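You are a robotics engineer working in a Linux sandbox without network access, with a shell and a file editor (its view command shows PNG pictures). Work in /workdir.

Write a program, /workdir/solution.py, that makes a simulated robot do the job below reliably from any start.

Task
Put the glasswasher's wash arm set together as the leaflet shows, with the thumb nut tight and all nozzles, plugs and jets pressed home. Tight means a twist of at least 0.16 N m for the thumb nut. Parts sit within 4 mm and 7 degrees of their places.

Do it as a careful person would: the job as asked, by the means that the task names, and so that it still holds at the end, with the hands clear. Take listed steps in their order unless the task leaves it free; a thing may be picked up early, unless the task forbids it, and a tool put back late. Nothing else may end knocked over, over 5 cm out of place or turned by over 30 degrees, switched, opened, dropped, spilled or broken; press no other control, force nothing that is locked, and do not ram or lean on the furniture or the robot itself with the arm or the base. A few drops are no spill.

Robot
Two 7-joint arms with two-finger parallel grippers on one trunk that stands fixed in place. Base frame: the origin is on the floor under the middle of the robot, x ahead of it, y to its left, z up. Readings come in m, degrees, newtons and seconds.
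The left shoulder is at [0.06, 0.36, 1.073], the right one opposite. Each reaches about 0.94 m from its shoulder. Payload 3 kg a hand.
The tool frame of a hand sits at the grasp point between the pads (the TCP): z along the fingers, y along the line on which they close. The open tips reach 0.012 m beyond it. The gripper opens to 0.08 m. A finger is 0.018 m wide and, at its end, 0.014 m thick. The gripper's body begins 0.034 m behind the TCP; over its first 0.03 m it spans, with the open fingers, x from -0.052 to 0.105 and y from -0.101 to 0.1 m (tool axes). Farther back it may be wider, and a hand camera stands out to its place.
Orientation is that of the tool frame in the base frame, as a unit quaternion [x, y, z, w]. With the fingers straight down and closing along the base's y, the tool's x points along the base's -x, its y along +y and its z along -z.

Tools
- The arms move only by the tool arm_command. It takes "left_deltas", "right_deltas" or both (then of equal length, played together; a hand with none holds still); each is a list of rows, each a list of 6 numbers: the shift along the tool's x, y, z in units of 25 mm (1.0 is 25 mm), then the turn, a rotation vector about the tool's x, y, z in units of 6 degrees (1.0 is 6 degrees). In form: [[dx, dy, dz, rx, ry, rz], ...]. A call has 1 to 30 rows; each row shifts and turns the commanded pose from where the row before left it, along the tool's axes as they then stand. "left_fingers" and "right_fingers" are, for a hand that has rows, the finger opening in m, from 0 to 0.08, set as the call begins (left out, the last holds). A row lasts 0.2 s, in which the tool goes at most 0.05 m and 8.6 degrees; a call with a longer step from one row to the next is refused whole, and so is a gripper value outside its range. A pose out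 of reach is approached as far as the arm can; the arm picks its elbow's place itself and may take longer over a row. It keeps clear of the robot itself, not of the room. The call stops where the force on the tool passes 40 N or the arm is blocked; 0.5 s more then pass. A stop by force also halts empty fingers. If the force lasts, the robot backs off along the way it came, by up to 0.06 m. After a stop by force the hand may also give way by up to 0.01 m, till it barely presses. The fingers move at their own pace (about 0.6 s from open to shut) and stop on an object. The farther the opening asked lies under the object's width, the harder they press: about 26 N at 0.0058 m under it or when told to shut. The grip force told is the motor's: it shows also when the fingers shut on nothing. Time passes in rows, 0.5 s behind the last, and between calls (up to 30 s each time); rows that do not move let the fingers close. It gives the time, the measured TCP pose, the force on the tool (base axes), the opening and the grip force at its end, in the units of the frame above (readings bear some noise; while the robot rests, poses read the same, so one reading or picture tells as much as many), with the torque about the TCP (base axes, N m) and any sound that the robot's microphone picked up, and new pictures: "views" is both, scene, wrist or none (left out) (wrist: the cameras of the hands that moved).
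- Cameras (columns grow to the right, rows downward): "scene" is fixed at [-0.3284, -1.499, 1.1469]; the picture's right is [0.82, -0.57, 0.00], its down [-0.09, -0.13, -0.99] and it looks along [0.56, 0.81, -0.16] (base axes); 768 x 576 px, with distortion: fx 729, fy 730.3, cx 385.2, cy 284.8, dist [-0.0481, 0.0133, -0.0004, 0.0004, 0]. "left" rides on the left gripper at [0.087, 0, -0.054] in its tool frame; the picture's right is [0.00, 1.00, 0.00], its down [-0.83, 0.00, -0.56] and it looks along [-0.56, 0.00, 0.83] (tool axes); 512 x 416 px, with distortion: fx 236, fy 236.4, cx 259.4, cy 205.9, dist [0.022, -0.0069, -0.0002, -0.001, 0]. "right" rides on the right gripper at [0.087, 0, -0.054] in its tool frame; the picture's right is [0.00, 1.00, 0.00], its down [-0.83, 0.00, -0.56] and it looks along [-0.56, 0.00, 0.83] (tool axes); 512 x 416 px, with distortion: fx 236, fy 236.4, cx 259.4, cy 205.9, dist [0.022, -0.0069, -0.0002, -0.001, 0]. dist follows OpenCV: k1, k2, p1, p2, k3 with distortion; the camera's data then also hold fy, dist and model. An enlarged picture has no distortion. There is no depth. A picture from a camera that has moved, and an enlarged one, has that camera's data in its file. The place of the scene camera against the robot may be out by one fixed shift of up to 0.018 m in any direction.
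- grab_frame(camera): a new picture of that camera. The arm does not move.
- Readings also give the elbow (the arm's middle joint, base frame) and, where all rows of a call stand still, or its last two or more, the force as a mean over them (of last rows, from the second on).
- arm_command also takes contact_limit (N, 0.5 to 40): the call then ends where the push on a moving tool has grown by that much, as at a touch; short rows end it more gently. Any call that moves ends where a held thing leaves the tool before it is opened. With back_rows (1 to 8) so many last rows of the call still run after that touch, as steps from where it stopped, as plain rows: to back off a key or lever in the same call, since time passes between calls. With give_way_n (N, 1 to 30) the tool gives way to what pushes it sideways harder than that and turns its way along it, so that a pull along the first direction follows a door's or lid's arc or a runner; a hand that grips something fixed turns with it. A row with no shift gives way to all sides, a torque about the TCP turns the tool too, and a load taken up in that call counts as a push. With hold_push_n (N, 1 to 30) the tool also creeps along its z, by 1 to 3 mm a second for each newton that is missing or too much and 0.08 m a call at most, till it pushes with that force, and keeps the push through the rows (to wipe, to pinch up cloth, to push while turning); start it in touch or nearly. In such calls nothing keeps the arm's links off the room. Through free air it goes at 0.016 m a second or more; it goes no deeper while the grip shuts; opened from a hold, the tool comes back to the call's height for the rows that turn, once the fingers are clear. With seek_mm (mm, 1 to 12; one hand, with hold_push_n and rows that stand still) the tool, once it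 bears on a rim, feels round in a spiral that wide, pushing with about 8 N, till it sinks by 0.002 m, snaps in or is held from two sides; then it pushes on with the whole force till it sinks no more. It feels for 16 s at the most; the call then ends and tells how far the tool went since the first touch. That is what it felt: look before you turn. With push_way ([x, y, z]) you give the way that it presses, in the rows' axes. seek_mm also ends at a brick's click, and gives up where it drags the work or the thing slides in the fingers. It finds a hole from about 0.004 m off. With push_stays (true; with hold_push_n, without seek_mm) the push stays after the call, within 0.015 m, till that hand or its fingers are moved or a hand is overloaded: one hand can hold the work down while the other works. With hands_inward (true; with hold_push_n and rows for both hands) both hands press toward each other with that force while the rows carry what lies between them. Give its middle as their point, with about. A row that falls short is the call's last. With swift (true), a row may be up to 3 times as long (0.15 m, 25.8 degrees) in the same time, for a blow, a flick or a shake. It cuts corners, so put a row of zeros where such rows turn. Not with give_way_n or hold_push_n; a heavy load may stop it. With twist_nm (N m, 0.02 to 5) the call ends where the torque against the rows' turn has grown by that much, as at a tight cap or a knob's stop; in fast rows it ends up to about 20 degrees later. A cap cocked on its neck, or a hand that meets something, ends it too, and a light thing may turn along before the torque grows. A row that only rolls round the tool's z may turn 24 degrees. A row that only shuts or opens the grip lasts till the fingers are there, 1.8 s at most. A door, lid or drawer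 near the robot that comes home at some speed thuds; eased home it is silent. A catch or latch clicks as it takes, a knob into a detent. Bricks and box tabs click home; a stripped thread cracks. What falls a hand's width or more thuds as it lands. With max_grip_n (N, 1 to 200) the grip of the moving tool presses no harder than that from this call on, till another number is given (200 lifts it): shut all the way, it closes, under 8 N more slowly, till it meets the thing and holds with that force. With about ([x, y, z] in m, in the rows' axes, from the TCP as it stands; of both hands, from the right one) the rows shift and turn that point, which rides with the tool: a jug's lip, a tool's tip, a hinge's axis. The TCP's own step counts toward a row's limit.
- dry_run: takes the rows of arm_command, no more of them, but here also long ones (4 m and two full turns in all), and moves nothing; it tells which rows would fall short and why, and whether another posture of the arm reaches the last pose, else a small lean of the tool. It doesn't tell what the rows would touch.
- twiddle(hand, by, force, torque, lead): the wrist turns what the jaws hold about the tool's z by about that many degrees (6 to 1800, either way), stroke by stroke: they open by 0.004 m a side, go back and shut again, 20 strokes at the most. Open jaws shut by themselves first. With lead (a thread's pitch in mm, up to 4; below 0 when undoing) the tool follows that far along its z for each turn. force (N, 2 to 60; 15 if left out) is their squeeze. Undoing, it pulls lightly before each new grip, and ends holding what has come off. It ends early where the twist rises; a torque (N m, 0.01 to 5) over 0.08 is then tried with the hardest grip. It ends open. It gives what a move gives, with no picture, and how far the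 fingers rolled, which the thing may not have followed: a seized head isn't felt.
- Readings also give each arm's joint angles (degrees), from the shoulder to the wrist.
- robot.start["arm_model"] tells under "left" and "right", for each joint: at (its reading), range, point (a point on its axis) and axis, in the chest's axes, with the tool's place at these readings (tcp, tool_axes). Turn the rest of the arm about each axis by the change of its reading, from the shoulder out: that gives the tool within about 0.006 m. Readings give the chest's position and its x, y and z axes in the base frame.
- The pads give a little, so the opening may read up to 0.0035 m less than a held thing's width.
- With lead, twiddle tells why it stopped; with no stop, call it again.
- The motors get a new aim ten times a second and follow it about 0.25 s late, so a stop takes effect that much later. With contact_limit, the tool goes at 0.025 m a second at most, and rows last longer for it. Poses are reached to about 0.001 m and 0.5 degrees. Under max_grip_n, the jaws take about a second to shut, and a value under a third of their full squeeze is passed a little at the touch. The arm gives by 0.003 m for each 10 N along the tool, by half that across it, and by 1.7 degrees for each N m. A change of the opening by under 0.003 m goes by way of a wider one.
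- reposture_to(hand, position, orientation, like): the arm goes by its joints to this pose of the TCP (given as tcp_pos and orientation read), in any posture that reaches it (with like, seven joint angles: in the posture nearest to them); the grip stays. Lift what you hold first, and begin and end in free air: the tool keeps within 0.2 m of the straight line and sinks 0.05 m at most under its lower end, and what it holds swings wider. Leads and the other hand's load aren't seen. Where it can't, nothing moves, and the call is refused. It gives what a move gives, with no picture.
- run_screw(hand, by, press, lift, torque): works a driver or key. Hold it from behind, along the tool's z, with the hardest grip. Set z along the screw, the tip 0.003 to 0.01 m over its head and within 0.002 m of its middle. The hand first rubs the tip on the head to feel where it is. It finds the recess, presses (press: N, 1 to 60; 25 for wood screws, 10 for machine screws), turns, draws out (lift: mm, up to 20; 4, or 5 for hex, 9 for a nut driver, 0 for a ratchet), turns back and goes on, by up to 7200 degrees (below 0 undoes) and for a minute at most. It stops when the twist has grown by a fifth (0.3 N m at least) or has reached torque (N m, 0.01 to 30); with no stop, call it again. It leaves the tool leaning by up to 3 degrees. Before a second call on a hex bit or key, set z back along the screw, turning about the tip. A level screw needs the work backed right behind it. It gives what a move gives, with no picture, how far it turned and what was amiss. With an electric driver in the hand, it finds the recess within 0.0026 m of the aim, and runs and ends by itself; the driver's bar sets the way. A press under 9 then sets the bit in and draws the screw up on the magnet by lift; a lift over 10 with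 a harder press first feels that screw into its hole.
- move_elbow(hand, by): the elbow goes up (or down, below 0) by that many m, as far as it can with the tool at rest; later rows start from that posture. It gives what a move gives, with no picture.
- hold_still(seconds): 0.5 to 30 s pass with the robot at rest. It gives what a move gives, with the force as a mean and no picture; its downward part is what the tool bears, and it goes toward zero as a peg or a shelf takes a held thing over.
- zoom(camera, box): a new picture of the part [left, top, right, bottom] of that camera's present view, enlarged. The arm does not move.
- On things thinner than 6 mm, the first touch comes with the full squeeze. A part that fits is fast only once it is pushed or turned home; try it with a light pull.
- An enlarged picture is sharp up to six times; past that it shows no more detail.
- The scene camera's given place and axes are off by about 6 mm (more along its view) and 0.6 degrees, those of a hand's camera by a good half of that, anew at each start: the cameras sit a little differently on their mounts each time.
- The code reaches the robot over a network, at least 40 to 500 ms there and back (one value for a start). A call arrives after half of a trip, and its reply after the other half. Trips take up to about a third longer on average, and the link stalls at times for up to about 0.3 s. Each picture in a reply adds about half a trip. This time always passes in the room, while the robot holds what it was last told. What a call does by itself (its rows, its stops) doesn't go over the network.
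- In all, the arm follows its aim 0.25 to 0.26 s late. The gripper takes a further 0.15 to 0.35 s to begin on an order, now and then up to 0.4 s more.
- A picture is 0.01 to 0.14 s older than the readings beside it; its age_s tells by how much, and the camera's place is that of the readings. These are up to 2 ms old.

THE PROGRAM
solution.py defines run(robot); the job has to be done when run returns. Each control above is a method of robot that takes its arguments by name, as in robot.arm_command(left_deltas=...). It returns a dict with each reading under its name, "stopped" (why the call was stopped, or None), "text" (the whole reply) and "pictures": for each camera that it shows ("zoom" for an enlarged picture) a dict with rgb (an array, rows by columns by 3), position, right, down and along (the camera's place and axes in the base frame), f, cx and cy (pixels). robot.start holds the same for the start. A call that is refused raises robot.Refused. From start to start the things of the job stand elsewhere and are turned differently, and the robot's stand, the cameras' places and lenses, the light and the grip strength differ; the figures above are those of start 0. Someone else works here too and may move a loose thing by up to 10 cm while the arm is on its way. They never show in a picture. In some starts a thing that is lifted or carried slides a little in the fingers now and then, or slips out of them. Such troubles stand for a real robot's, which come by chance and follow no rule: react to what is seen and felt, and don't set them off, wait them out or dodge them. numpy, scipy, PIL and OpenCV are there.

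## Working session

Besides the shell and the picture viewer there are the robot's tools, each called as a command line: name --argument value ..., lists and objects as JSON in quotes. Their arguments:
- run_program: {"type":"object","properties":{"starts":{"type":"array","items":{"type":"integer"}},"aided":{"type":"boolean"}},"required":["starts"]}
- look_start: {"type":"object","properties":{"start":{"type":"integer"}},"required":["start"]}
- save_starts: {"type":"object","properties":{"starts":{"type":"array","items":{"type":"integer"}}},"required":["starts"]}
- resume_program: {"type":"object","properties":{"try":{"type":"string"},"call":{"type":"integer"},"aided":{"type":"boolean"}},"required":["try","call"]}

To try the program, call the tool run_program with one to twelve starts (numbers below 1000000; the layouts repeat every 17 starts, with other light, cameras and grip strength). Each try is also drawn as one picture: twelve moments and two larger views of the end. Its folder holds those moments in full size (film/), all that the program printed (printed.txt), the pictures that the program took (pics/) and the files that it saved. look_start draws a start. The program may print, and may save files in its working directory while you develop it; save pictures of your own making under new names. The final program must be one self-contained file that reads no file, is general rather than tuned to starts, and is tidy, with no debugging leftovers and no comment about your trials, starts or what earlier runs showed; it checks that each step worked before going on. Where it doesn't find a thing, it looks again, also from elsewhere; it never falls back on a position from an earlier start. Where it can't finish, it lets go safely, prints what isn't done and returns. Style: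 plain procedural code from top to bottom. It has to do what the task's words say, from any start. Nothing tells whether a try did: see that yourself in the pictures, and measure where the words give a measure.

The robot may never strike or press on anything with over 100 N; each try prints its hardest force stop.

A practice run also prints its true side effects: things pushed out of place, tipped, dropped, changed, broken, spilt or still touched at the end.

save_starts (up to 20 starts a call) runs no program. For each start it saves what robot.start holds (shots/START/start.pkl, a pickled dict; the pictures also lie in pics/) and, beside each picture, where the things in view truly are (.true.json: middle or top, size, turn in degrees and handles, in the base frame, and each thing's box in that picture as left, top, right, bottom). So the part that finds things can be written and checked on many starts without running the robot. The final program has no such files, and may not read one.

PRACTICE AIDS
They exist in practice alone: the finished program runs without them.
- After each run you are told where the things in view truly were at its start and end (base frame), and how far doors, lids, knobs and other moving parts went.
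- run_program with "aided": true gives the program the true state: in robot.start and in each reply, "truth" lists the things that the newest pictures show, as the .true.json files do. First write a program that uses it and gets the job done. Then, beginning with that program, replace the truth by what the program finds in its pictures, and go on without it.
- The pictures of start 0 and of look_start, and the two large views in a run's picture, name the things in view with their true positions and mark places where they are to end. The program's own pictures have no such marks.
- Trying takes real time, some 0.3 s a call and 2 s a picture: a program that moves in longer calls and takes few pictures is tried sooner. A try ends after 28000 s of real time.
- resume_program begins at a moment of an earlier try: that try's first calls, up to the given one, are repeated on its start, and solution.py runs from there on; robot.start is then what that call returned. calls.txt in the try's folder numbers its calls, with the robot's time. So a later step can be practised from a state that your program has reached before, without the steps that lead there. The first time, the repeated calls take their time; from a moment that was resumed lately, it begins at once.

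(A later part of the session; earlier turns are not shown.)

```bash
cd /workdir && cat src/85_mount.py
```

```text
# ---------------------------------------------------------------- putting parts on the spindle

def tool_for(thing, place, lift=0.0):
    """The tool pose that holds the load this far above a place."""
    return shifted(place, lift * UP) @ inverse(thing["in hand"])


def sees_hub(hand):
    """Whether the hand's camera plainly shows the hub where it should be."""
    hub = things_of("hub")[0]
    view = look(hand, apply(hub["place"], circle(0.075, 0.012)), 6 * MM)
    return fit(SHAPES["hub"], hub["place"], [view], (3, 3, 0), 0, blockers=others_near(hub))[1] > 0.47


def sight_spindle(hand, base, seat):
    """Looks at the hand's load and the spindle together. Returns the load's seat as that picture has it."""
    hub = things_of("hub")[0]
    in_saddle = base["kind"] == "wash arm"
    spindle = apply(hub["place"], [0.06 * UP, SPINDLE_TOP * UP])
    view = look_with_load(hand, spindle, 0.03 if in_saddle else 8 * MM)
    start = pose([*seat[:2, 3], hub["place"][2, 3]])
    place, support = fit(SHAPES["spindle"], start, [view], (5, 5, 0), 0, blockers=others_near(hub))
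    if support < 0.4 or distance(place, hub["place"]) > 5 * MM:
        raise Trouble("the hub is not where it was")
    yaw = bearing(base["place"][:3, 0])
    spun = bearing(follow_arm(base, view)[:3, 0]) - yaw if in_saddle else 0
    return pose([*place[:2, 3], seat[2, 3]], turn(UP, spun) @ seat[:3, :3])


def over_spindle(hand, base, seat):
    """Brings the hand's load just above the spindle's tip. Returns its seat as the camera has it."""
    thing = load_of(hand)
    clear = bench["table"] + SPINDLE_TOP - seat[2, 3]
    hover = tool_for(thing, seat, clear + 0.022)
    hides_spindle = thing["kind"] in ARMS or (thing["kind"] == "strainer" and angle_between(hover[:3, 2], -UP) < 20)
    aside = 0.045 * hides_spindle * hover[:3, 1] * np.sign((shoulder(hand) - hover[:3, 3]) @ hover[:3, 1])
    travel(hand, shifted(hover, aside))
    if not sees_hub(hand):
        measure_hub()
        travel(hand, shifted(hover, aside))
    seat = sight_spindle(hand, base, seat)
    ease_down(hand, tool_for(thing, seat, clear), (18, 13, 8))
    if hides_spindle:
        look_with_load(hand, [seat[:3, 3] + clear * UP])
    else:
        seat = sight_spindle(hand, base, seat)
    ease_down(hand, tool_for(thing, seat, clear), (3,))
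    return seat


def work_past(hand, seat, shoulder_height):
    """Eases the load down past a shoulder of the spindle, feeling round for the place where it sinks deepest.

    Returns its seat as that was felt.
    """
    thing = load_of(hand)
    lowest, middle = np.inf, seat
    for offset in (0 * UP, *(1.5 * MM * level(yaw) for yaw in (0, 120, 240, 180, 300, 60))):
        felt, height = shifted(middle, offset), shoulder_height + 6 * MM
        for twist_by in (0, 0, 7):
            heights = np.arange(height, shoulder_height - 4 * MM, -0.6 * MM) - seat[2, 3]
            twists = twist_by * np.sin(np.linspace(0, np.pi * (len(heights) // 4), len(heights)))
            tools = [tool_for(thing, felt @ pose(rotation=turn(UP, a)), z) for z, a in zip(heights, twists)]
            if move(hand, *tools, pace=4 * MM, contact_limit=4):
                felt = pose([*(held_place(hand)[:2, 3] + force(hand)[:2] * 0.12 * MM), seat[2, 3]], seat[:3, :3])
            check_hold(hand)
            height = held_place(hand)[2, 3]
            if height < shoulder_height - 0.8 * MM:
                return felt
        lowest, middle = min((lowest, middle), (height, felt), key=first)
    raise Trouble(f"the {thing['kind']} caught on the spindle")


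def slide_down(hand, seat):
    """Lowers the load along the spindle, as far as the hand can go with it."""
    thing = load_of(hand)
    lift = release_lift(thing, seat)
    shoulder_height = bench["table"] + (BOSS_SHOULDER if thing["kind"] == "strainer" else SPINDLE_SHOULDER)
    if seat[2, 3] + lift < shoulder_height - 4 * MM:
        seat = work_past(hand, seat, shoulder_height)
    for _ in range(4):
        goal = tool_for(thing, seat, lift or -0.5 * MM)
        move(hand, goal, pace=3 * MM, rest=1, contact_limit=9)
        check_hold(hand)
        if tcp(hand)[2, 3] < goal[2, 3] + 3 * MM:
            return
        seat = pose([*held_place(hand)[:2, 3], seat[2, 3]], seat[:3, :3])


def height_over_seat(hand, kind, seat):
    """How far above its seat a part sits on the spindle, or None if it is not to be seen there."""
    rises = np.arange(0, bench["table"] + SPINDLE_TOP - seat[2, 3], 6 * MM)
    view = look(hand, [outline_points(kind, shifted(seat, rise * UP)) for rise in rises], 0.012)
    blockers, tilt = others_near({"place": seat}), (2, 2, 8 * (kind in ARMS))
    fits = []
    for rise in rises:
        fits.append(fit(SHAPES[kind], shifted(seat, rise * UP), [view], (1.5, 1.5, 3), tilt, seat[:3, :3], blockers))
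        if fits[0][1] > 0.7:
            break
    place, support = max(fits, key=second)
    return (place - seat)[2, 3] if support > 0.5 else None


def slide_on(hand, base, seat):
    """Puts the strainer, a ring or an arm on the spindle. One that slips on the way may have landed there, too."""
    thing = load_of(hand)
    kind = thing["kind"]
    try:
        aim = over_spindle(hand, base, seat)
        seat = pose(seat[:3, 3], aim[:3, :3])
        slide_down(hand, aim)
    except Trouble:
        if load_of(hand):
            raise
    let_go(hand, 0.07)
    forget(thing)
    rise = height_over_seat(hand, kind, seat)
    if rise is None or rise > 3.5 * MM:
        yaw = bearing(seat[:3, 3] - shoulder(hand)) - 45 * SIDE[hand]
        travel(hand, pose(things_of("hub")[0]["place"][:3, 3] + 0.15 * UP, hand_rotation(yaw)), 0.08)
        rise = height_over_seat(hand, kind, seat)
    if rise is None:
        raise Trouble(f"the {kind} is not on the spindle")
    if rise < 3.5 * MM:
        bench["things"].append({"kind": kind, "place": seat, "on": base, "home": True})
    else:
        bench["things"].append({"kind": kind, "place": shifted(seat, rise * UP), "askew": True})


def start_nut(hand, base, seat):
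    """Sets the thumb nut on the spindle and turns it until its thread has caught."""
    nut = load_of(hand)
    aim = over_spindle(hand, base, seat)
    if not fit_to_mount(nut):
        raise Trouble("the thumb nut has turned in the fingers")
    axis = [float(v) for v in nut["in hand"][:3, 3]]
    move(hand, tool_for(nut, aim, 4 * MM), pace=1.5 * MM, rest=1, contact_limit=3)
    call("arm_command", **{hand + "_deltas": [[0, 0, 0, 0, 0, NUT_START_TURN / 90]] * 15}, hold_push_n=4, about=axis)
    rig["aim"][hand] = tcp(hand)
    height = held_place(hand)[2, 3]
    if height > bench["table"] + SPINDLE_TOP - 3 * MM:
        raise Trouble("the thumb nut did not find the spindle")
    nut.update(on=base, place=pose([*seat[:2, 3], max(height, seat[2, 3])]))
    let_go(hand, 0.03)


def tighten_nut():
    """Runs the thumb nut down until it is tight, and feels whether its top is then as low as it should be."""
    nut, hub = mounted("nut")[0], things_of("hub")[0]
    axis = hub["place"][:3, 3]
    hand = min(HANDS, key=lambda hand: np.linalg.norm(shoulder(hand) - axis))
    rotation = hand_rotation(bearing(axis - shoulder(hand)) - 45 * SIDE[hand])
    tool = pinch(axis, rotation, nut["place"][2, 3] + 7 * MM)
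    travel(hand, shifted(tool, 0.04 * UP), 0.048)
    ease_down(hand, tool, (24, 12, 0))
    if set_fingers(hand, width_of("nut") - 6 * MM) < width_of("nut") - 4 * MM:
        let_go(hand)
        lose(nut, hand)
    for _ in range(6):
        stopped = call("twiddle", hand=hand, by=1500, force=20, torque=0.25, lead=1.25)["stopped"]
        if stopped:
            break
    rig["aim"][hand] = tcp(hand)
    hub["measured"] = False
    lift_hand(hand, 0.04)
    seat = shifted(hub["place"], STACK[-1][1] * MM * UP)
    top = pinch(axis, rotation, seat[2, 3] + bounds("nut")[1, 2])
    move(hand, shifted(top, 0.016 * UP), rest=3, fingers=0)
    rise = feel_height(hand, top, 6 * MM)
    nut["place"] = shifted(seat, rise * UP)
    if "twist" not in str(stopped) or rise > 2.5 * MM:
        raise Trouble("the thumb nut is not tight")
    nut["home"] = True


# ---------------------------------------------------------------- putting pegs into their holes

def peg_over_hole(hand, arm, expected, hole):
    """Looks at the held peg and the hole. Returns the arm's pose, and where the peg's foot is from the hole."""
    view = look_with_load(hand, [apply(expected, hole)], 0.025)
    place, support = fit(SHAPES[arm["kind"]], expected, [view], (1.5, 1, 0.7), (1, 1.5, 4), expected[:3, :3],
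                         others_near(arm))
    if support > 0.42:
        note_spin(arm, place)
    foot = (view["tool"] @ load_of(hand)["in hand"])[:3, 3]
    return place, apply(inverse(place), foot) - hole


def press_in(hand):
    """Pushes down, harder if need be, until a peg snaps in, and then eases off. Tells whether it did snap."""
    snaps = rig["snaps"]
    for newtons in (12, 17):
        if rig["snaps"] == snaps:
            push_down(hand, newtons)
    push_down(hand, 2)
    return rig["snaps"] > snaps


def stands_in_hole(hand, peg):
    """Whether a close look shows a peg standing in its hole. Notes how far the arms have turned."""
    kind, arm = peg["kind"], peg["on"]
    view = look(hand, outline_points(kind, peg["place"]), 0.035)
    seat = follow_arm(arm, view) @ inverse(arm["place"]) @ peg["place"]
    place, support = fit(SHAPES[kind], shifted(seat, 2 * MM * UP), [view], (1, 1, 6), 2, blockers=others_near(peg))
    return support > 0.48 and colour_match(kind, place, view) == 1


def dip_in(hand, seat, outward, side):
    """Lowers a peg leaning, so that the edge of its foot finds the hole, and rights it on the way down.

    The arm tilts a little under it. The peg leans to the given side, outward or inward, if the hand has room for that.
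    """
    peg, points = load_of(hand), obstacles()
    stem = stem_of(peg["kind"])

    def tool_at(depth, aside, lean):
        rotation = turn(np.cross(UP, outward), lean) @ seat[:3, :3]
        return tool_for(peg, pose(seat[:3, 3] + aside * MM * outward, rotation), stem - depth * MM)

    for side in (side, -side, 0):
        lowest = tool_at(4, 0, 9 * side)
        if clearances(lowest, peg["grip"], points)[0] > 3 * MM and spare_reach(hand, lowest) > 0:
            break
    move(hand, tool_at(-3, -2 * side, 9 * side), swing=3, rest=1)
    steps = tool_at(3, -2 * side, 9 * side), tool_at(4, 0.5 * side, 9 * side), tool_at(6, 0.4, 2)
    if not move(hand, *steps, pace=0.6 * MM, swing=1.5, contact_limit=3):
        move(hand, tool_at(stem / MM + 8, 0.6, 3), pace=1.5 * MM, contact_limit=3)
    push_down(hand, 4)


def went_in(hand, arm, sunk, hole):
    """Presses on a peg that stands in or squarely on its hole. Tells whether it is then deep enough to be let go."""
    snaps, deepest = rig["snaps"], -stem_of(load_of(hand)["kind"]) - 4 * MM
    sunk, foot = peg_over_hole(hand, arm, sunk, hole)
    if foot[2] < deepest or np.linalg.norm(foot[:2]) > (3 if foot[2] < -1.5 * MM else 2) * MM:
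        return False
    press_in(hand)
    if rig["snaps"] == snaps:
        foot = peg_over_hole(hand, arm, sunk, hole)[1]
    return rig["snaps"] > snaps or (deepest < foot[2] < -4.5 * MM and np.linalg.norm(foot[:2]) < 3 * MM)


def insert(hand, arm, seat):
    """Sets a peg into its hole and presses it home. After a miss it leans the other way and aims a little aside."""
    peg = load_of(hand)
    kind, stem, snaps = peg["kind"], stem_of(peg["kind"]), rig["snaps"]
    on_arm = inverse(arm["place"]) @ seat
    hole = on_arm[:3, 3] + stem * UP
    travel(hand, tool_for(peg, seat, stem + 0.035))
    for side, depth in ((1, 0), (-1, 0), (1, 1.3), (-1, -1.3), (-1, 2.4), (1, -2.4)):
        place = track_arm(hand, arm, apply(arm["place"], hole))
        if peg["support"] < 0.45 and peg.get("moves", 0) < 3:
            raise Trouble(f"the {kind} is not in the fingers as expected")
        offset = depth * MM * level(bearing(tcp(hand)[:3, 1]) - 90)
        ease_down(hand, shifted(tool_for(peg, place @ on_arm, stem), offset), (16, 8, 4))
        place = peg_over_hole(hand, arm, place, hole)[0]
        aim = pose(apply(place, hole) - stem * UP + offset, (arm["place"] @ on_arm)[:3, :3])
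        outward = unit((aim - place)[:3, 3] * [1, 1, 0])
        dip_in(hand, aim, outward, side)
        sunk = pose(place[:3, 3], turn(np.cross(UP, outward), ARM_PLAY) @ arm["place"][:3, :3])
        if rig["snaps"] > snaps or went_in(hand, arm, sunk, hole):
            break
        if lift_hand(hand, 0.012, contact_limit=8) and force(hand)[2] < -4:
            break
        move(hand, tool_for(peg, aim, stem + 0.02), pace=5 * MM, rest=1)
    else:
        fail_at(hand, tool_for(peg, seat), f"the {kind} did not go into its hole")
    peg.update(on=arm, place=arm["place"] @ on_arm, home=rig["snaps"] > snaps)
    let_go(hand, 0.05, 6 * MM)


def press_home(peg):
    """Presses a peg that stands in its hole with the shut fingertips, until it snaps in or is felt to be home."""
    def planner():
        crown, points = apply(peg["place"], bounds(peg["kind"])[1, 2] * UP), obstacles(but=peg)
        tools = [pinch(crown, hand_rotation(yaw), crown[2] + 3.5 * MM) for yaw in YAWS]
        return min(((*easiest(hand, tools, 0.0, points), hand) for hand in HANDS), key=first)

    (cost, tool, hand), spin = best_spin(planner)
    if spin:
        spin_arms(spin)
        cost, tool, hand = planner()
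    if not np.isfinite(cost):
        raise Trouble(f"a {peg['kind']} is out of reach")
    travel(hand, shifted(tool, 0.045 * UP), 0.0)
    was = peg["place"]
    if not stands_in_hole(hand, peg):
        lose(peg, hand)
    tool = peg["place"] @ inverse(was) @ tool
    ease_down(hand, tool, (14, 8))
    move(hand, shifted(tool, -0.014 * UP), pace=2 * MM, contact_limit=3)
    snapped = press_in(hand)
    sag = np.radians(ARM_PLAY) * distance(peg["place"], peg["on"]["place"])
    proud = (tcp(hand) - tool)[2, 3] + 3.5 * MM + sag
    peg["home"] = snapped or -1.5 * MM < proud < 2 * MM
    move(hand, shifted(tool, 0.04 * UP), pace=0.012, rest=1)
    if not peg["home"]:
        fail_at(hand, tool, f"a {peg['kind']} is not pressed home")


# ---------------------------------------------------------------- the job

def next_part(kind):
    """The loose part to take next: those that stand upright and near the hub come first."""
    if not loose(kind):
        if mounted("wash arm"):
            spin_arms(35)
        raise Trouble(f"no loose {kind} is to be seen")
    hub = things_of("hub")[0]["place"]
    return min(loose(kind), key=lambda thing: distance(thing["place"], hub) + (attitude(thing["place"]) != "upright"))


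def fetch(thing):
    """One move toward having a thing in hand: a closer look, turning the arms away, taking it up or drawing it out."""
    if thing["kind"] in ARMS and not thing.get("inspected") and (on_its_side(thing) or thing.get("doubtful")):
        return inspect_side(thing)
    for direct in (True, False):
        (cost, hand, tool), spin = best_spin(lambda: best_grasp(thing, direct))
        if cost < (12 + 6 * thing.get("moves", 0) if direct else np.inf):
            return spin_arms(spin) if spin else take(hand, thing, tool)
    drag(thing)


def bring(hand):
    """One move toward fitting the hand's load. A part that cannot be fitted as it is held is laid down afresh."""
    thing = load_of(hand)
    (cost, base, seat), spin = best_spin(lambda: best_seat(hand, thing, obstacles()))
    if not np.isfinite(cost):
        put_down(hand)
    elif spin:
        spin_arms(spin)
    elif thing["kind"] in PEGS:
        insert(hand, base, seat)
    elif thing["kind"] == "nut":
        start_nut(hand, base, seat)
    else:
        slide_on(hand, base, seat)


def finished(kind):
    return [thing for thing in mounted(kind) if thing.get("home")]


def add_part(kind, count):
    """Works on until this many parts of a kind are fitted."""
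    for _ in range(16):
        holding = [hand for hand in HANDS if load_of(hand)]
        unfinished = [thing for thing in mounted(kind) if not thing.get("home")]
        if len(finished(kind)) >= count:
            return
        if not any(hub.get("measured") for hub in things_of("hub")):
            measure_hub()
        elif holding:
            bring(holding[0])
        elif not unfinished:
            fetch(next_part(kind))
        elif kind == "nut":
            tighten_nut()
        else:
            press_home(unfinished[0])
    raise Trouble(f"the {kind} could not be brought to its place")


def persist(step, *arguments):
    """Does a step. After a trouble it empties the hands, looks the bench over and has another go."""
    for attempt in range(7):
        try:
            if attempt:
                withdraw()
                survey()
            return step(*arguments)
        except (Trouble, rig["robot"].Refused) as trouble:
            print(f"Trouble: {trouble}.")
    raise Trouble("too many attempts have failed")


def assemble():
    """Follows the leaflet: the stack on the spindle from the bottom up, then nozzles, plugs and jets."""
    get_ready()
    persist(survey)
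    persist(feel_table)
    order = [kind for kind, _ in STACK] + [kind for kind in PEGS for _ in range(COUNTS[kind])]
    for index, kind in enumerate(order):
        persist(add_part, kind, order[:index + 1].count(kind))


def stand_clear():
    """Leaves both hands empty and away from the work. Where no free spot is found, a load is set straight down."""
    try:
        withdraw()
    except (Trouble, rig["robot"].Refused):
        for hand in filter(load_of, HANDS):
            move(hand, shifted(tcp(hand), (bench["table"] - tcp(hand)[2, 3]) * UP), pace=5 * MM, contact_limit=3)
            let_go(hand)
    for hand in HANDS:
        try:
            park(hand)
        except (Trouble, rig["robot"].Refused) as trouble:
            print(f"Trouble: {trouble}.")


def run(robot):
    rig.update(robot=robot, reading=robot.start, correction={}, lens={}, mount={}, white={}, snaps=0,
               failed={hand: [] for hand in HANDS})
    bench.update(things=[], surveys=0)
    call("hold_still", seconds=0.5)
    rig["aim"] = {hand: tcp(hand) for hand in HANDS}
    try:
        assemble()
        print("The wash arm set is together.")
    except (Trouble, robot.Refused) as trouble:
        left = [f"{count - len(finished(kind))} x {kind}" for kind, count in COUNTS.items()
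                if kind != "hub" and len(finished(kind)) < count]
        print(f"Stopped: {trouble}. Not fitted: {', '.join(left)}.")
    if "table" in bench:
        stand_clear()
```

```bash
cd /workdir && cat src/50_room.py src/65_survey.py
```

```text
# ---------------------------------------------------------------- keeping clear of things

# The palm, the box on its back, the camera's strut, the camera, the flange and the wrist (tool frame).
HAND_BODY = np.array([[(-20, -101, -105), (20, 101, -34)], [(-52, -18, -80), (-20, 18, -43)],
                      [(20, -8, -100), (75, 8, -60)], [(72, -15, -82), (105, 15, -46)],
                      [(-52, -98, -150), (52, 98, -100)], [(-66, -66, -280), (66, 66, -150)]]) * MM
TRAY_HALF = np.array([165, 135]) * MM
TRAY_FLOOR = 4 * MM
TRAY_RIM = 11 * MM
TRAY = make_shape(lines=[*[((-150, y, 11), (150, y, 11)) for y in (-135, 135)],
                         *[((x, -120, 11), (x, 120, 11)) for x in (-165, 165)]])


def box_skin(low, high, spacing=5 * MM):
    """Points on the faces of a box."""
    counts = np.ceil((np.subtract(high, low)) / spacing).astype(int) + 1
    grid = np.stack(np.meshgrid(*map(np.linspace, low, high, counts)), axis=-1).reshape(-1, 3)
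    return grid[(np.isclose(grid, low) | np.isclose(grid, high)).any(axis=1)]


def circle(radius, z, spacing=4 * MM):
    angles = np.linspace(0, 2 * np.pi, int(2 * np.pi * radius / spacing) + 4, endpoint=False)
    return np.column_stack([radius * np.cos(angles), radius * np.sin(angles), np.full(len(angles), z)])


def skin(kind):
    """Points on the surface of a part, in its own frame."""
    shape = SHAPES[kind]
    if "skin" not in shape:
        points = [box_skin(low, high, 6 * MM) for low, high in shape["boxes"]]
        for a, b in zip(shape["profile"], shape["profile"][1:]):
            points += [circle(*ring) for ring in np.linspace(b, a, int(np.linalg.norm(b - a) / (7 * MM)) + 1, False)]
        shape["skin"] = np.vstack(points + [circle(*ring) for ring in shape["profile"][:1]])
    return shape["skin"]


def bounds(kind):
    return np.array([skin(kind).min(axis=0), skin(kind).max(axis=0)])


def width_of(kind):
    return 2 * bounds(kind)[1, 1]


def section_of(kind):
    """An arm's width and height, without its saddle."""
    return SHAPES[kind]["boxes"][0, 1, 1:] * [2, 1]


def stem_of(kind):
    return SHAPES[kind]["profile"][2, 1]


def middle_of(thing):
    return apply(thing["place"], bounds(thing["kind"]).mean(axis=0))


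def top_of(thing):
    """The point over a thing's middle that is as high as the thing."""
    return np.array([*middle_of(thing)[:2], apply(thing["place"], skin(thing["kind"]))[:, 2].max()])


def furnish(trays):
    """Notes the table's height and the leaflet, which stands behind the two trays."""
    table = np.mean([tray[2, 3] for tray in trays.values()])
    trays = {side: pose([*tray[:2, 3], table], tray[:3, :3]) for side, tray in trays.items()}
    across = trays["left"][:3, 3] - trays["right"][:3, 3]
    station = pose(trays["right"][:3, 3] + across / 2, turn(UP, bearing(across) - 90))
    sheet = box_skin((0, -0.213, 0), (0, 0.213, 0.305), 0.012) @ turn([0, 1, 0], 30).T
    foot = box_skin((0, -0.213, 6 * MM), (0.19, 0.213, 6 * MM), 0.012)
    bench.update(station=station, table=table, leaflet=apply(station, np.vstack([sheet, foot]) + [TRAY_HALF[0], 0, 0]))
    note_trays(trays)


def note_trays(trays):
    """Notes where the trays are, with their rims, ribs and sockets."""
    rim = box_skin((*-TRAY_HALF, 0), (*TRAY_HALF, 4 * MM), 4 * MM)
    rim = rim[(np.abs(rim[:, :2]) > TRAY_HALF - 6 * MM).any(axis=1) & (rim[:, 2] > 0)] + [0, 0, 8 * MM]
    ribs = [box_skin(np.array([x - 4, near, 12]) * MM, np.array([x + 4, far, 12]) * MM)
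            for x in (-85, 85) for near, far in ((-8, 31), (59, 109))]
    sockets = [circle((11 if abs(x + y) == 180 else 8.5) * MM, 16 * MM) + np.array([x, y, 0]) * MM
               for x in (-105, -35, 35, 105) for y in (-75, 0, 75)]
    bench["trays"] = trays
    bench["fixed"] = np.vstack([apply(trays["left"], np.vstack([rim, *ribs])),
                                apply(trays["right"], np.vstack([rim, *sockets])), bench["leaflet"]])


def floor_at(points):
    """The height of the table, the tray or the hub's foot under these points."""
    height = np.zeros(np.shape(points)[:-1])
    for tray in bench["trays"].values():
        height[(np.abs(apply(inverse(tray), points)[..., :2]) < TRAY_HALF).all(axis=-1)] = TRAY_FLOOR
    for hub in things_of("hub"):
        height[np.linalg.norm(apply(inverse(hub["place"]), points)[..., :2], axis=-1) < 73 * MM] = 12 * MM
    return bench["table"] + height


def things_of(kind):
    return [thing for thing in bench["things"] if thing["kind"] == kind]


def put_at(thing, place):
    """Notes a thing's new place. What is mounted on it goes along."""
    change = place @ inverse(thing["place"])
    thing["place"] = place
    for other in bench["things"]:
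        if other.get("on") is thing:
            put_at(other, change @ other["place"])


def loose(kind):
    return [thing for thing in things_of(kind) if not thing.get("on") and not thing.get("held")]


def mounted(kind):
    return [thing for thing in things_of(kind) if thing.get("on")]


def load_of(hand):
    return next((thing for thing in bench["things"] if thing.get("held") == hand), None)


def standing(but=None):
    """All things that are not in a hand."""
    return [thing for thing in bench["things"] if thing is not but and not thing.get("held")]


def forget(thing):
    bench["things"] = [other for other in bench["things"] if other is not thing]


def lose(thing, hand):
    """Gives up a thing that this hand does not find where it should be, so that the next survey looks for it."""
    forget(thing)
    fail_at(hand, tcp(hand), f"the {thing['kind']} is not where it was")


def check_hold(hand):
    """Gives up a load that is no longer between the fingers."""
    thing = load_of(hand)
    if thing and opening(hand) < 0.6 * thing["grip"]:
        forget(thing)
        raise Trouble(f"the {thing['kind']} has slipped out of the fingers")


def obstacles(but=None):
    """Points on everything that stands on the table."""
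    return np.vstack([bench["fixed"]] + [apply(thing["place"], skin(thing["kind"])) for thing in standing(but)])


def gap(boxes, place, points, enough=0.03):
    """The least distance from the points to boxes that stand at this place, or enough if it is more."""
    local = apply(inverse(place), points)
    near = ((local > boxes[:, 0].min(axis=0) - enough) & (local < boxes[:, 1].max(axis=0) + enough)).all(axis=1)
    beyond = np.maximum(boxes[:, 0] - local[near, None], local[near, None] - boxes[:, 1])
    distances = np.linalg.norm(np.maximum(beyond, 0), axis=-1) + np.minimum(beyond.max(axis=-1), 0)
    return distances.min(initial=enough)


def corners_of(boxes):
    return np.vstack([np.where(choice, boxes[:, 1], boxes[:, 0]) for choice in itertools.product((0, 1), repeat=3)])


def floor_gap(tool, boxes):
    corners = apply(tool, corners_of(boxes))
    return (corners[:, 2] - floor_at(corners)).min()


def off_floor(tool, width):
    """This tool pose, raised as far as the hand needs to clear the floor."""
    lowest = min(floor_gap(tool, HAND_BODY) - 2 * MM, floor_gap(tool, finger_blocks(width)[[0, 3]] * MM) - 0.5 * MM)
    return shifted(tool, max(-lowest, 0) * UP)


def clearances(tool, width, points, load=None):
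    """How near the hand's body comes to these points or the table, and how near the fingers and their load come."""
    body = min(floor_gap(tool, HAND_BODY), gap(HAND_BODY, tool, points))
    fingers = gap(finger_blocks(width) * MM, tool, points)
    if load:
        fingers = min(fingers, gap(bounds(load["kind"])[None], tool @ load["in hand"], points))
    return body, fingers


def twist(hand, tool):
    """How far the arm's last joint is from the middle of its range at this pose."""
    return heading(hand, tool) - bearing(tool[:3, 3] - shoulder(hand)) + 45 * SIDE[hand]


def strain(hand, tool):
    """A cost for how awkward this pose is for the arm. It is infinite out of reach."""
    turned, length, bend = abs(twist(hand, tool)) / 150, stretch(hand, tool), wrist_bend(hand, tool)
    if turned > 1 or not 0.19 < length < 0.715 or bend < -24:
        return np.inf
    across = -SIDE[hand] * tool[1, 3]
    excess = np.maximum([(length - 0.66) / 0.04, (length - 0.7) / 0.005, (0.3 - length) / 0.06,
                         (across - 0.1) / 0.1, (-8 - bend) / 10], 0)
    failures = sum(distance(tool, other) < 0.07 and np.trace(tool[:3, :3].T @ other[:3, :3]) > 2.8
                   for other in rig["failed"][hand])
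    return 0.5 * turned ** 2 + turned ** 6 + excess @ excess + 5 * failures


def crowding(room, wanted):
    """A cost for having only this much room. It is infinite where things touch."""
    return np.inf if room < 0.5 * MM else 8 * (max(wanted - room, 0) / wanted) ** 3


def effort(hand, tool, width, points, bound=np.inf, load=None):
    """A cost for coming down to this pose from above. The reckoning ends once it passes the bound."""
    cost = strain(hand, tool)
    for lift, share in ((0, 1), (0.025, 0.2), (0.06, 0.2)):
        if cost >= bound:
            return np.inf
        body, fingers = clearances(shifted(tool, lift * UP), width, points, load)
        cost += share * (crowding(body, 12 * MM) + crowding(fingers, 5 * MM))
    return cost


def easiest(hand, tools, width, points, bound=np.inf):
    """The tool pose of the least effort among these, as (effort, pose)."""
    best = (np.inf, None)
    for tool in sorted(tools, key=lambda tool: strain(hand, tool)):
        best = min(best, (effort(hand, tool, width, points, min(best[0], bound)), tool), key=first)
    return best


def spare_reach(hand, tool):
    """How far this pose is within the arm's reach. Below zero it is outside."""
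    length = stretch(hand, tool)
    return min(0.717 - length, length - 0.18, (wrist_bend(hand, tool) + 28) * MM)


def room_round(tool, width, points, load):
    """The least room that a hand and its load have at this pose."""
    under = floor_gap(tool @ load["in hand"], bounds(load["kind"])[None]) if load else np.inf
    return min(under, *clearances(tool, width, points, load))


def ways_between(hand, start, goal):
    """Ways from start to goal, the shortest first: up and over, perhaps round the front or with the hand upright."""
    front, heights = bench["station"][0, 3] + 0.03, np.arange(0, 0.25, 0.03)
    leaning = min(start[:3, 2] @ -UP, goal[:3, 2] @ -UP) < 0.97
    ways = []
    for rise, fall, round_front, righted in itertools.product(heights, heights, (0, 1), range(1 + leaning)):
        ends = [shifted(start, rise * UP), shifted(goal, fall * UP)]
        middle = [pose(p[:3, 3], hand_rotation(heading(hand, p))) if righted else p for p in ends]
        middle = [shifted(p, [min(front - p[0, 3], 0) * round_front, 0, 0]) for p in middle]
        way = [start, ends[0], *middle, ends[1], goal]
        length = sum(map(distance, way, way[1:])) + 0.5 * (rise + fall) + 0.2 * righted
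        ways.append((length, [b for a, b in zip(way, way[1:]) if not np.allclose(a, b)] or [goal]))
    return [way for _, way in sorted(ways, key=first)]


def route(hand, goal, width):
    """The shortest way to the goal that is in reach and keeps clear of everything, as a list of poses."""
    start, points, load = rig["aim"][hand], obstacles(), load_of(hand)
    wanted = min(0.022, *(room_round(end, width, points, load) - 1 * MM for end in (start, goal)))
    best, most = None, -np.inf
    for way in ways_between(hand, start, goal):
        spare = 0
        for step in path(hand, start, way, 0.025, 10)[1:]:
            near_end = min(distance(step, start), distance(step, goal)) < 0.05
            room = room_round(step, width, points, load) - (wanted if near_end else 0.022)
            spare = min(spare, room, spare_reach(hand, step) / 3)
            if spare <= most:
                break
        if spare > most:
            best, most = way, spare
        if most >= 0:
            break
    return best


def parking_pose(hand):
    return pose([0.33, 0.47 * SIDE[hand], bench["table"] + 0.33], hand_rotation())


def unwind(hand):
    """Gives the arm a plain posture again, well away from the bench. A cramped arm may need more room for that."""
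    for ahead, aside, up in ((0, 0, 0), (0.17, -0.05, 0.09), (0.12, 0.12, 0.14)):
        place = shifted(parking_pose(hand), [ahead, aside * SIDE[hand], up])
        move(hand, *route(hand, place, opening(hand)), rest=1)
        try:
            call("reposture_to", hand=hand, position=[float(v) for v in place[:3, 3]],
                 orientation=[0.0, 1.0, 0.0, 0.0], like=[0, -36, 0, 150, 0, 65, 0])
            break
        except rig["robot"].Refused as refusal:
            print(f"The {hand} arm keeps its posture here: {refusal}.")
    rig["aim"][hand] = tcp(hand)


def go(hand, goal, fingers=None):
    """Takes the hand through free air to the goal. An arm that has wound itself up is unwound first."""
    stopped = None
    for _ in range(2):
        if stopped or np.abs(rig["reading"][hand + "_joint angles"][0:3:2]).max() > 110:
            unwind(hand)
        stopped = move(hand, *route(hand, goal, max(opening(hand), fingers or 0)), rest=1, fingers=fingers)
        check_hold(hand)
        if stopped != "out of reach":
            break
    if stopped:
        fail_at(hand, goal, f"the {hand} hand was stopped on its way ({stopped})")


def park(hand):
    if distance(rig["aim"][hand], parking_pose(hand)) > 0.02:
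        go(hand, parking_pose(hand))


def travel(hand, goal, fingers=None):
    park(OTHER[hand])
    go(hand, goal, fingers)


# ---------------------------------------------------------------- looking round the bench

def tray_in(view):
    """The pose of the green tray on this hand's side, going by its outline and its known size, or None."""
    green = cv2.morphologyEx(np.uint8(coloured(view, "tray")), cv2.MORPH_OPEN, np.ones((3, 3)))
    span = int(view["f"] / 22)
    count, labels, stats, middles = cv2.connectedComponentsWithStats(
        cv2.morphologyEx(green, cv2.MORPH_CLOSE, np.ones((span, span))))
    eye, guess = view["camera"][:3, 3], shoulder(view["hand"])[2] - 0.32
    ours = [label for label in range(1, count) if stats[label, 4] > (0.2 * view["f"]) ** 2
            and at_height(view, middles[label], guess)[1] * SIDE[view["hand"]] > 0.05]
    if not ours:
        return None
    points = at_height(view, np.argwhere(labels == max(ours, key=lambda label: stats[label, 4]))[:, ::-1], guess)
    middle, size, angle = cv2.minAreaRect(np.float32(points[:, :2] / MM))
    scale = 2 * TRAY_HALF.sum() / (sum(size) * MM)
    return pose(eye + (np.array([*middle, guess / MM]) * MM - eye) * scale - TRAY_RIM * UP, turn(UP, wrap(angle, 90)))


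def measure_tray(view):
    """The pose of the tray on this hand's side, closely."""
    seen = tray_in(view)
    return bench["trays"][view["hand"]] if seen is None else fit(TRAY, seen, [view], (6, 6, 8), (0, 0, 1))[0]


def follow_tray(view):
    """The pose of the tray on this hand's side, which someone may have moved since it was measured."""
    known, seen = bench["trays"][view["hand"]], tray_in(view)
    starts = [known] if seen is None else [known, pose([*seen[:2, 3], known[2, 3]], seen[:3, :3])]
    place, support = max((fit(TRAY, start, [view], (8, 8, 0), (0, 0, 2)) for start in starts), key=second)
    return place if support > 0.5 and distance(place, known) > 8 * MM else known


def look_down_on(hand, point):
    """Takes the hand's camera high above this point of the table."""
    rotation = hand_rotation(0, -10)
    eye = point + [-0.09, 0, 0.48]
    go(hand, pose(eye - rotation @ rig["mount"][hand][:3, 3], rotation))


def views_from_above(shift):
    """Each hand looks down on its tray, and then on the middle of the bench."""
    views = []
    for hand in sorted(HANDS, key=lambda hand: SIDE[hand] * tcp(hand)[1, 3]):
        look_down_on(hand, bench["trays"][hand][:3, 3] + shift)
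    for hand in HANDS:
        views.append(look_over(hand))
        look_down_on(hand, bench["station"][:3, 3] + shift + [-0.02, 0.05 * SIDE[hand], 0])
        views.append(look_over(hand))
        look_down_on(hand, bench["trays"][hand][:3, 3] + shift)
    return views


def others_near(thing):
    """The shapes and places of the things that may hide part of this one."""
    near = [other for other in standing(but=thing) if distance(other["place"], thing["place"]) < 0.16]
    return [(SHAPES[other["kind"]], other["place"]) for other in near]


def note_spin(arm, place):
    """Notes the turn of the two arms, which the saddle keeps together."""
    wash = mounted("wash arm")[0]
    put_at(wash, wash["place"] @ pose(rotation=turn(UP, wrap(bearing(place[:3, 0]) - bearing(arm["place"][:3, 0])))))


def follow_arm(arm, view, spin=12):
    """Finds a mounted arm, which may have turned by so many degrees. Notes the turn and returns its pose."""
    place, support = fit(SHAPES[arm["kind"]], arm["place"], [view], (4, 1, 0.5), (1, 2, spin),
                         arm["place"][:3, :3], others_near(arm))
    if support < 0.42:
        raise Trouble(f"the {arm['kind']} is not where it was")
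    note_spin(arm, place)
    return place


def empty_holes(kind):
    """The seats for this kind of peg that are still to be filled, as (arm, pose). Inner ones come first."""
    holes = []
    for arm, x, side in itertools.product(mounted(HOLES[kind][0]), HOLES[kind][1], (-1, 1)):
        seat = arm["place"] @ pose([side * x * MM, 0, section_of(arm["kind"])[1] - stem_of(kind)])
        if all(distance(seat, peg["place"]) > 0.01 for peg in mounted(kind)):
            holes.append((arm, seat))
    return holes


def shows(view, thing):
    """Whether a loose thing's middle lies in a view, and not behind the hub or what is on it."""
    screens = [other for other in standing() if other.get("on") or other["kind"] == "hub"]
    return sample(np.float32(~hidden(view, screens)), project(view, middle_of(thing))[None, None]).item() > 0.5


def still_there(thing, views):
    """Whether a loose thing may be taken to be where it was. Pegs in plain sight are rather looked for anew."""
    kind = thing["kind"]
    views = [view for view in nearest(views, middle_of(thing), 3) if shows(view, thing)]
    for view in views if kind not in PEGS else ():
        place, support = fit(SHAPES[kind], thing["place"], [view], (3, 3, 1), 1, blockers=others_near(thing))
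        if support * colour_match(kind, place, view) > 0.6:
            return True
    return not views


def recheck_hub(hub, views):
    """Notes where the hub is now, how its arms are turned and which pegs have come to stand in their holes."""
    sure, place = max(find_large("hub", views, []), key=first)
    if sure > 0.4 and distance(place, hub["place"]) > 5 * MM:
        put_at(hub, place)
    hub["measured"] = False
    near = nearest(views, hub["place"][:3, 3])
    for wash in mounted("wash arm"):
        starts = [wash["place"] @ pose(rotation=turn(UP, spin)) for spin in (0, 45, -45, 90)]
        fits = [fit(SHAPES["wash arm"], start, near, (2, 2, 1), (0, 0, 24), blockers=others_near(wash)) for start in starts]
        note_spin(wash, max(fits, key=second)[0])
    for kind in PEGS:
        for arm, seat in empty_holes(kind):
            if any(colour_match(kind, seat, view) == 1 for view in near):
                bench["things"].append({"kind": kind, "place": seat, "on": arm})


def recognise(views):
    """Brings up to date what is known of the hub and of all loose parts."""
    for hub in things_of("hub"):
        recheck_hub(hub, views)
    for thing in standing():
        if thing["kind"] != "hub" and not thing.get("on") and not still_there(thing, views):
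            forget(thing)
    for kind, count in COUNTS.items():
        for find in (find_small,) if kind in PEGS else (find_large, find_small) if kind == "nut" else (find_large,):
            missing = count - len(things_of(kind))
            found = sorted(find(kind, views, standing()), key=first, reverse=True) if missing > 0 else []
            bench["things"] += [{"kind": kind, "place": place} for sure, place in found[:missing]
                                if sure > (0.6 if kind in ARMS else 0.5)]


def missing_parts():
    return [kind for kind, count in COUNTS.items() if len(things_of(kind)) < count]


def survey():
    """Looks the bench over, from up to three sets of places until every part is accounted for."""
    for _ in range(3):
        bench["surveys"] += 1
        views = views_from_above(0.05 * level(137 * bench["surveys"]) * (bench["surveys"] > 1))
        if bench["things"]:
            note_trays({view["hand"]: follow_tray(view) for view in views[::2]})
        else:
            furnish({view["hand"]: measure_tray(view) for view in views[::2]})
        recognise(views)
        if not missing_parts():
            return


def free_spots(near):
    """Spots on the table and the trays, as (cost, point). Roomy ones near this point and far from the edge come first."""
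    xs, ys = np.meshgrid(np.arange(-0.15, 0.3, 0.025), np.arange(-0.55, 0.56, 0.025))
    spots = apply(bench["station"], np.column_stack([xs.ravel(), ys.ravel(), np.zeros(xs.size)]))
    spots[:, 2] = floor_at(spots)
    rooms = KDTree(obstacles()[:, :2]).query(spots[:, :2])[0]
    costs = 4 * np.clip(1 - rooms / 0.07, 0, 1) ** 2 + 2 * np.linalg.norm(spots - near, axis=1)
    costs += 1.5 * (~on_table(spots, 0.13) & (spots[:, 2] == bench["table"]))
    for hub in things_of("hub"):
        costs += 30 * np.clip(0.21 - np.linalg.norm(spots - hub["place"][:3, 3], axis=1), 0, 1)
    return sorted(zip(costs[rooms > 0.03], spots[rooms > 0.03]), key=first)


def feel_height(hand, tool, leeway):
    """Lowers the fingertips until they touch, and lifts them again. Returns how far above this pose that was."""
    move(hand, shifted(tool, -leeway * UP), pace=1 * MM, contact_limit=3)
    if force(hand)[2] < 1.5:
        move(hand, shifted(tool, -leeway * UP), pace=1 * MM, contact_limit=3)
    height = (tcp(hand) - tool)[2, 3]
    lift_hand(hand, 0.05)
    if height < 1.5 * MM - leeway:
        raise Trouble("the fingertips felt nothing where they should have")
    return height


def feel_table():
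    """Takes the table's height from a light touch of the fingertips."""
    hand, points = "left", obstacles()
    spots = free_spots(bench["trays"][hand][:3, 3] * [0.8, 1, 1])[:12]
    tools = [pose(spot + 12 * MM * UP, hand_rotation(yaw)) for _, spot in spots for yaw in (0, -45)]
    tool = min(tools, key=lambda tool: effort(hand, tool, 0.01, points))
    travel(hand, shifted(tool, 14 * MM * UP), 0.01)
    error = feel_height(hand, tool, 10 * MM) * UP
    furnish({side: shifted(tray, error) for side, tray in bench["trays"].items()})
    for thing in bench["things"]:
        thing["place"] = shifted(thing["place"], error)


def measure_hub():
    """Finds the hub's axis closely, from two opposite sides, so that the camera's errors cancel."""
    if not things_of("hub"):
        raise Trouble("the hub is not to be seen")
    hub = things_of("hub")[0]
    middle = hub["place"][:3, 3]
    hand = min(HANDS, key=lambda hand: np.linalg.norm(shoulder(hand) - middle) + bool(load_of(hand)))
    views = []
    for side in (-1, 1):
        yaw = bearing(middle - shoulder(hand)) - 20 * SIDE[hand] + 85 * side
        travel(hand, pose(middle + 0.17 * UP, hand_rotation(yaw)))
        views.append(look(hand, apply(hub["place"], [*circle(0.075, 0.012), SPINDLE_TOP * UP]), 6 * MM))
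    start = pose([*middle[:2], bench["table"]])
    place, support = fit(SHAPES["hub"], start, views, (6, 6, 0), 0, blockers=others_near(hub))
    if support < 0.38:
        raise Trouble("the hub is not where it was")
    put_at(hub, place)
    hub["measured"] = True


def get_ready():
    """Calibrates the hand cameras and finds the two trays."""
    trays = {}
    for hand in HANDS:
        for ahead, across in ((0.36, 0.27), (0.42, 0.36), (0.3, 0.2)):
            outlook = pose([ahead, across * SIDE[hand], shoulder(hand)[2] + 0.09], hand_rotation())
            move(hand, shifted(tcp(hand), max(outlook[2, 3] - tcp(hand)[2, 3], 0) * UP), outlook, rest=2, fingers=0.08)
            trays[hand] = tray_in(look_wide(hand)) if calibrate(hand) else None
            if trays[hand] is not None:
                break
        else:
            raise Trouble(f"the {hand} camera does not see its fingers and its tray")
    furnish(trays)
```

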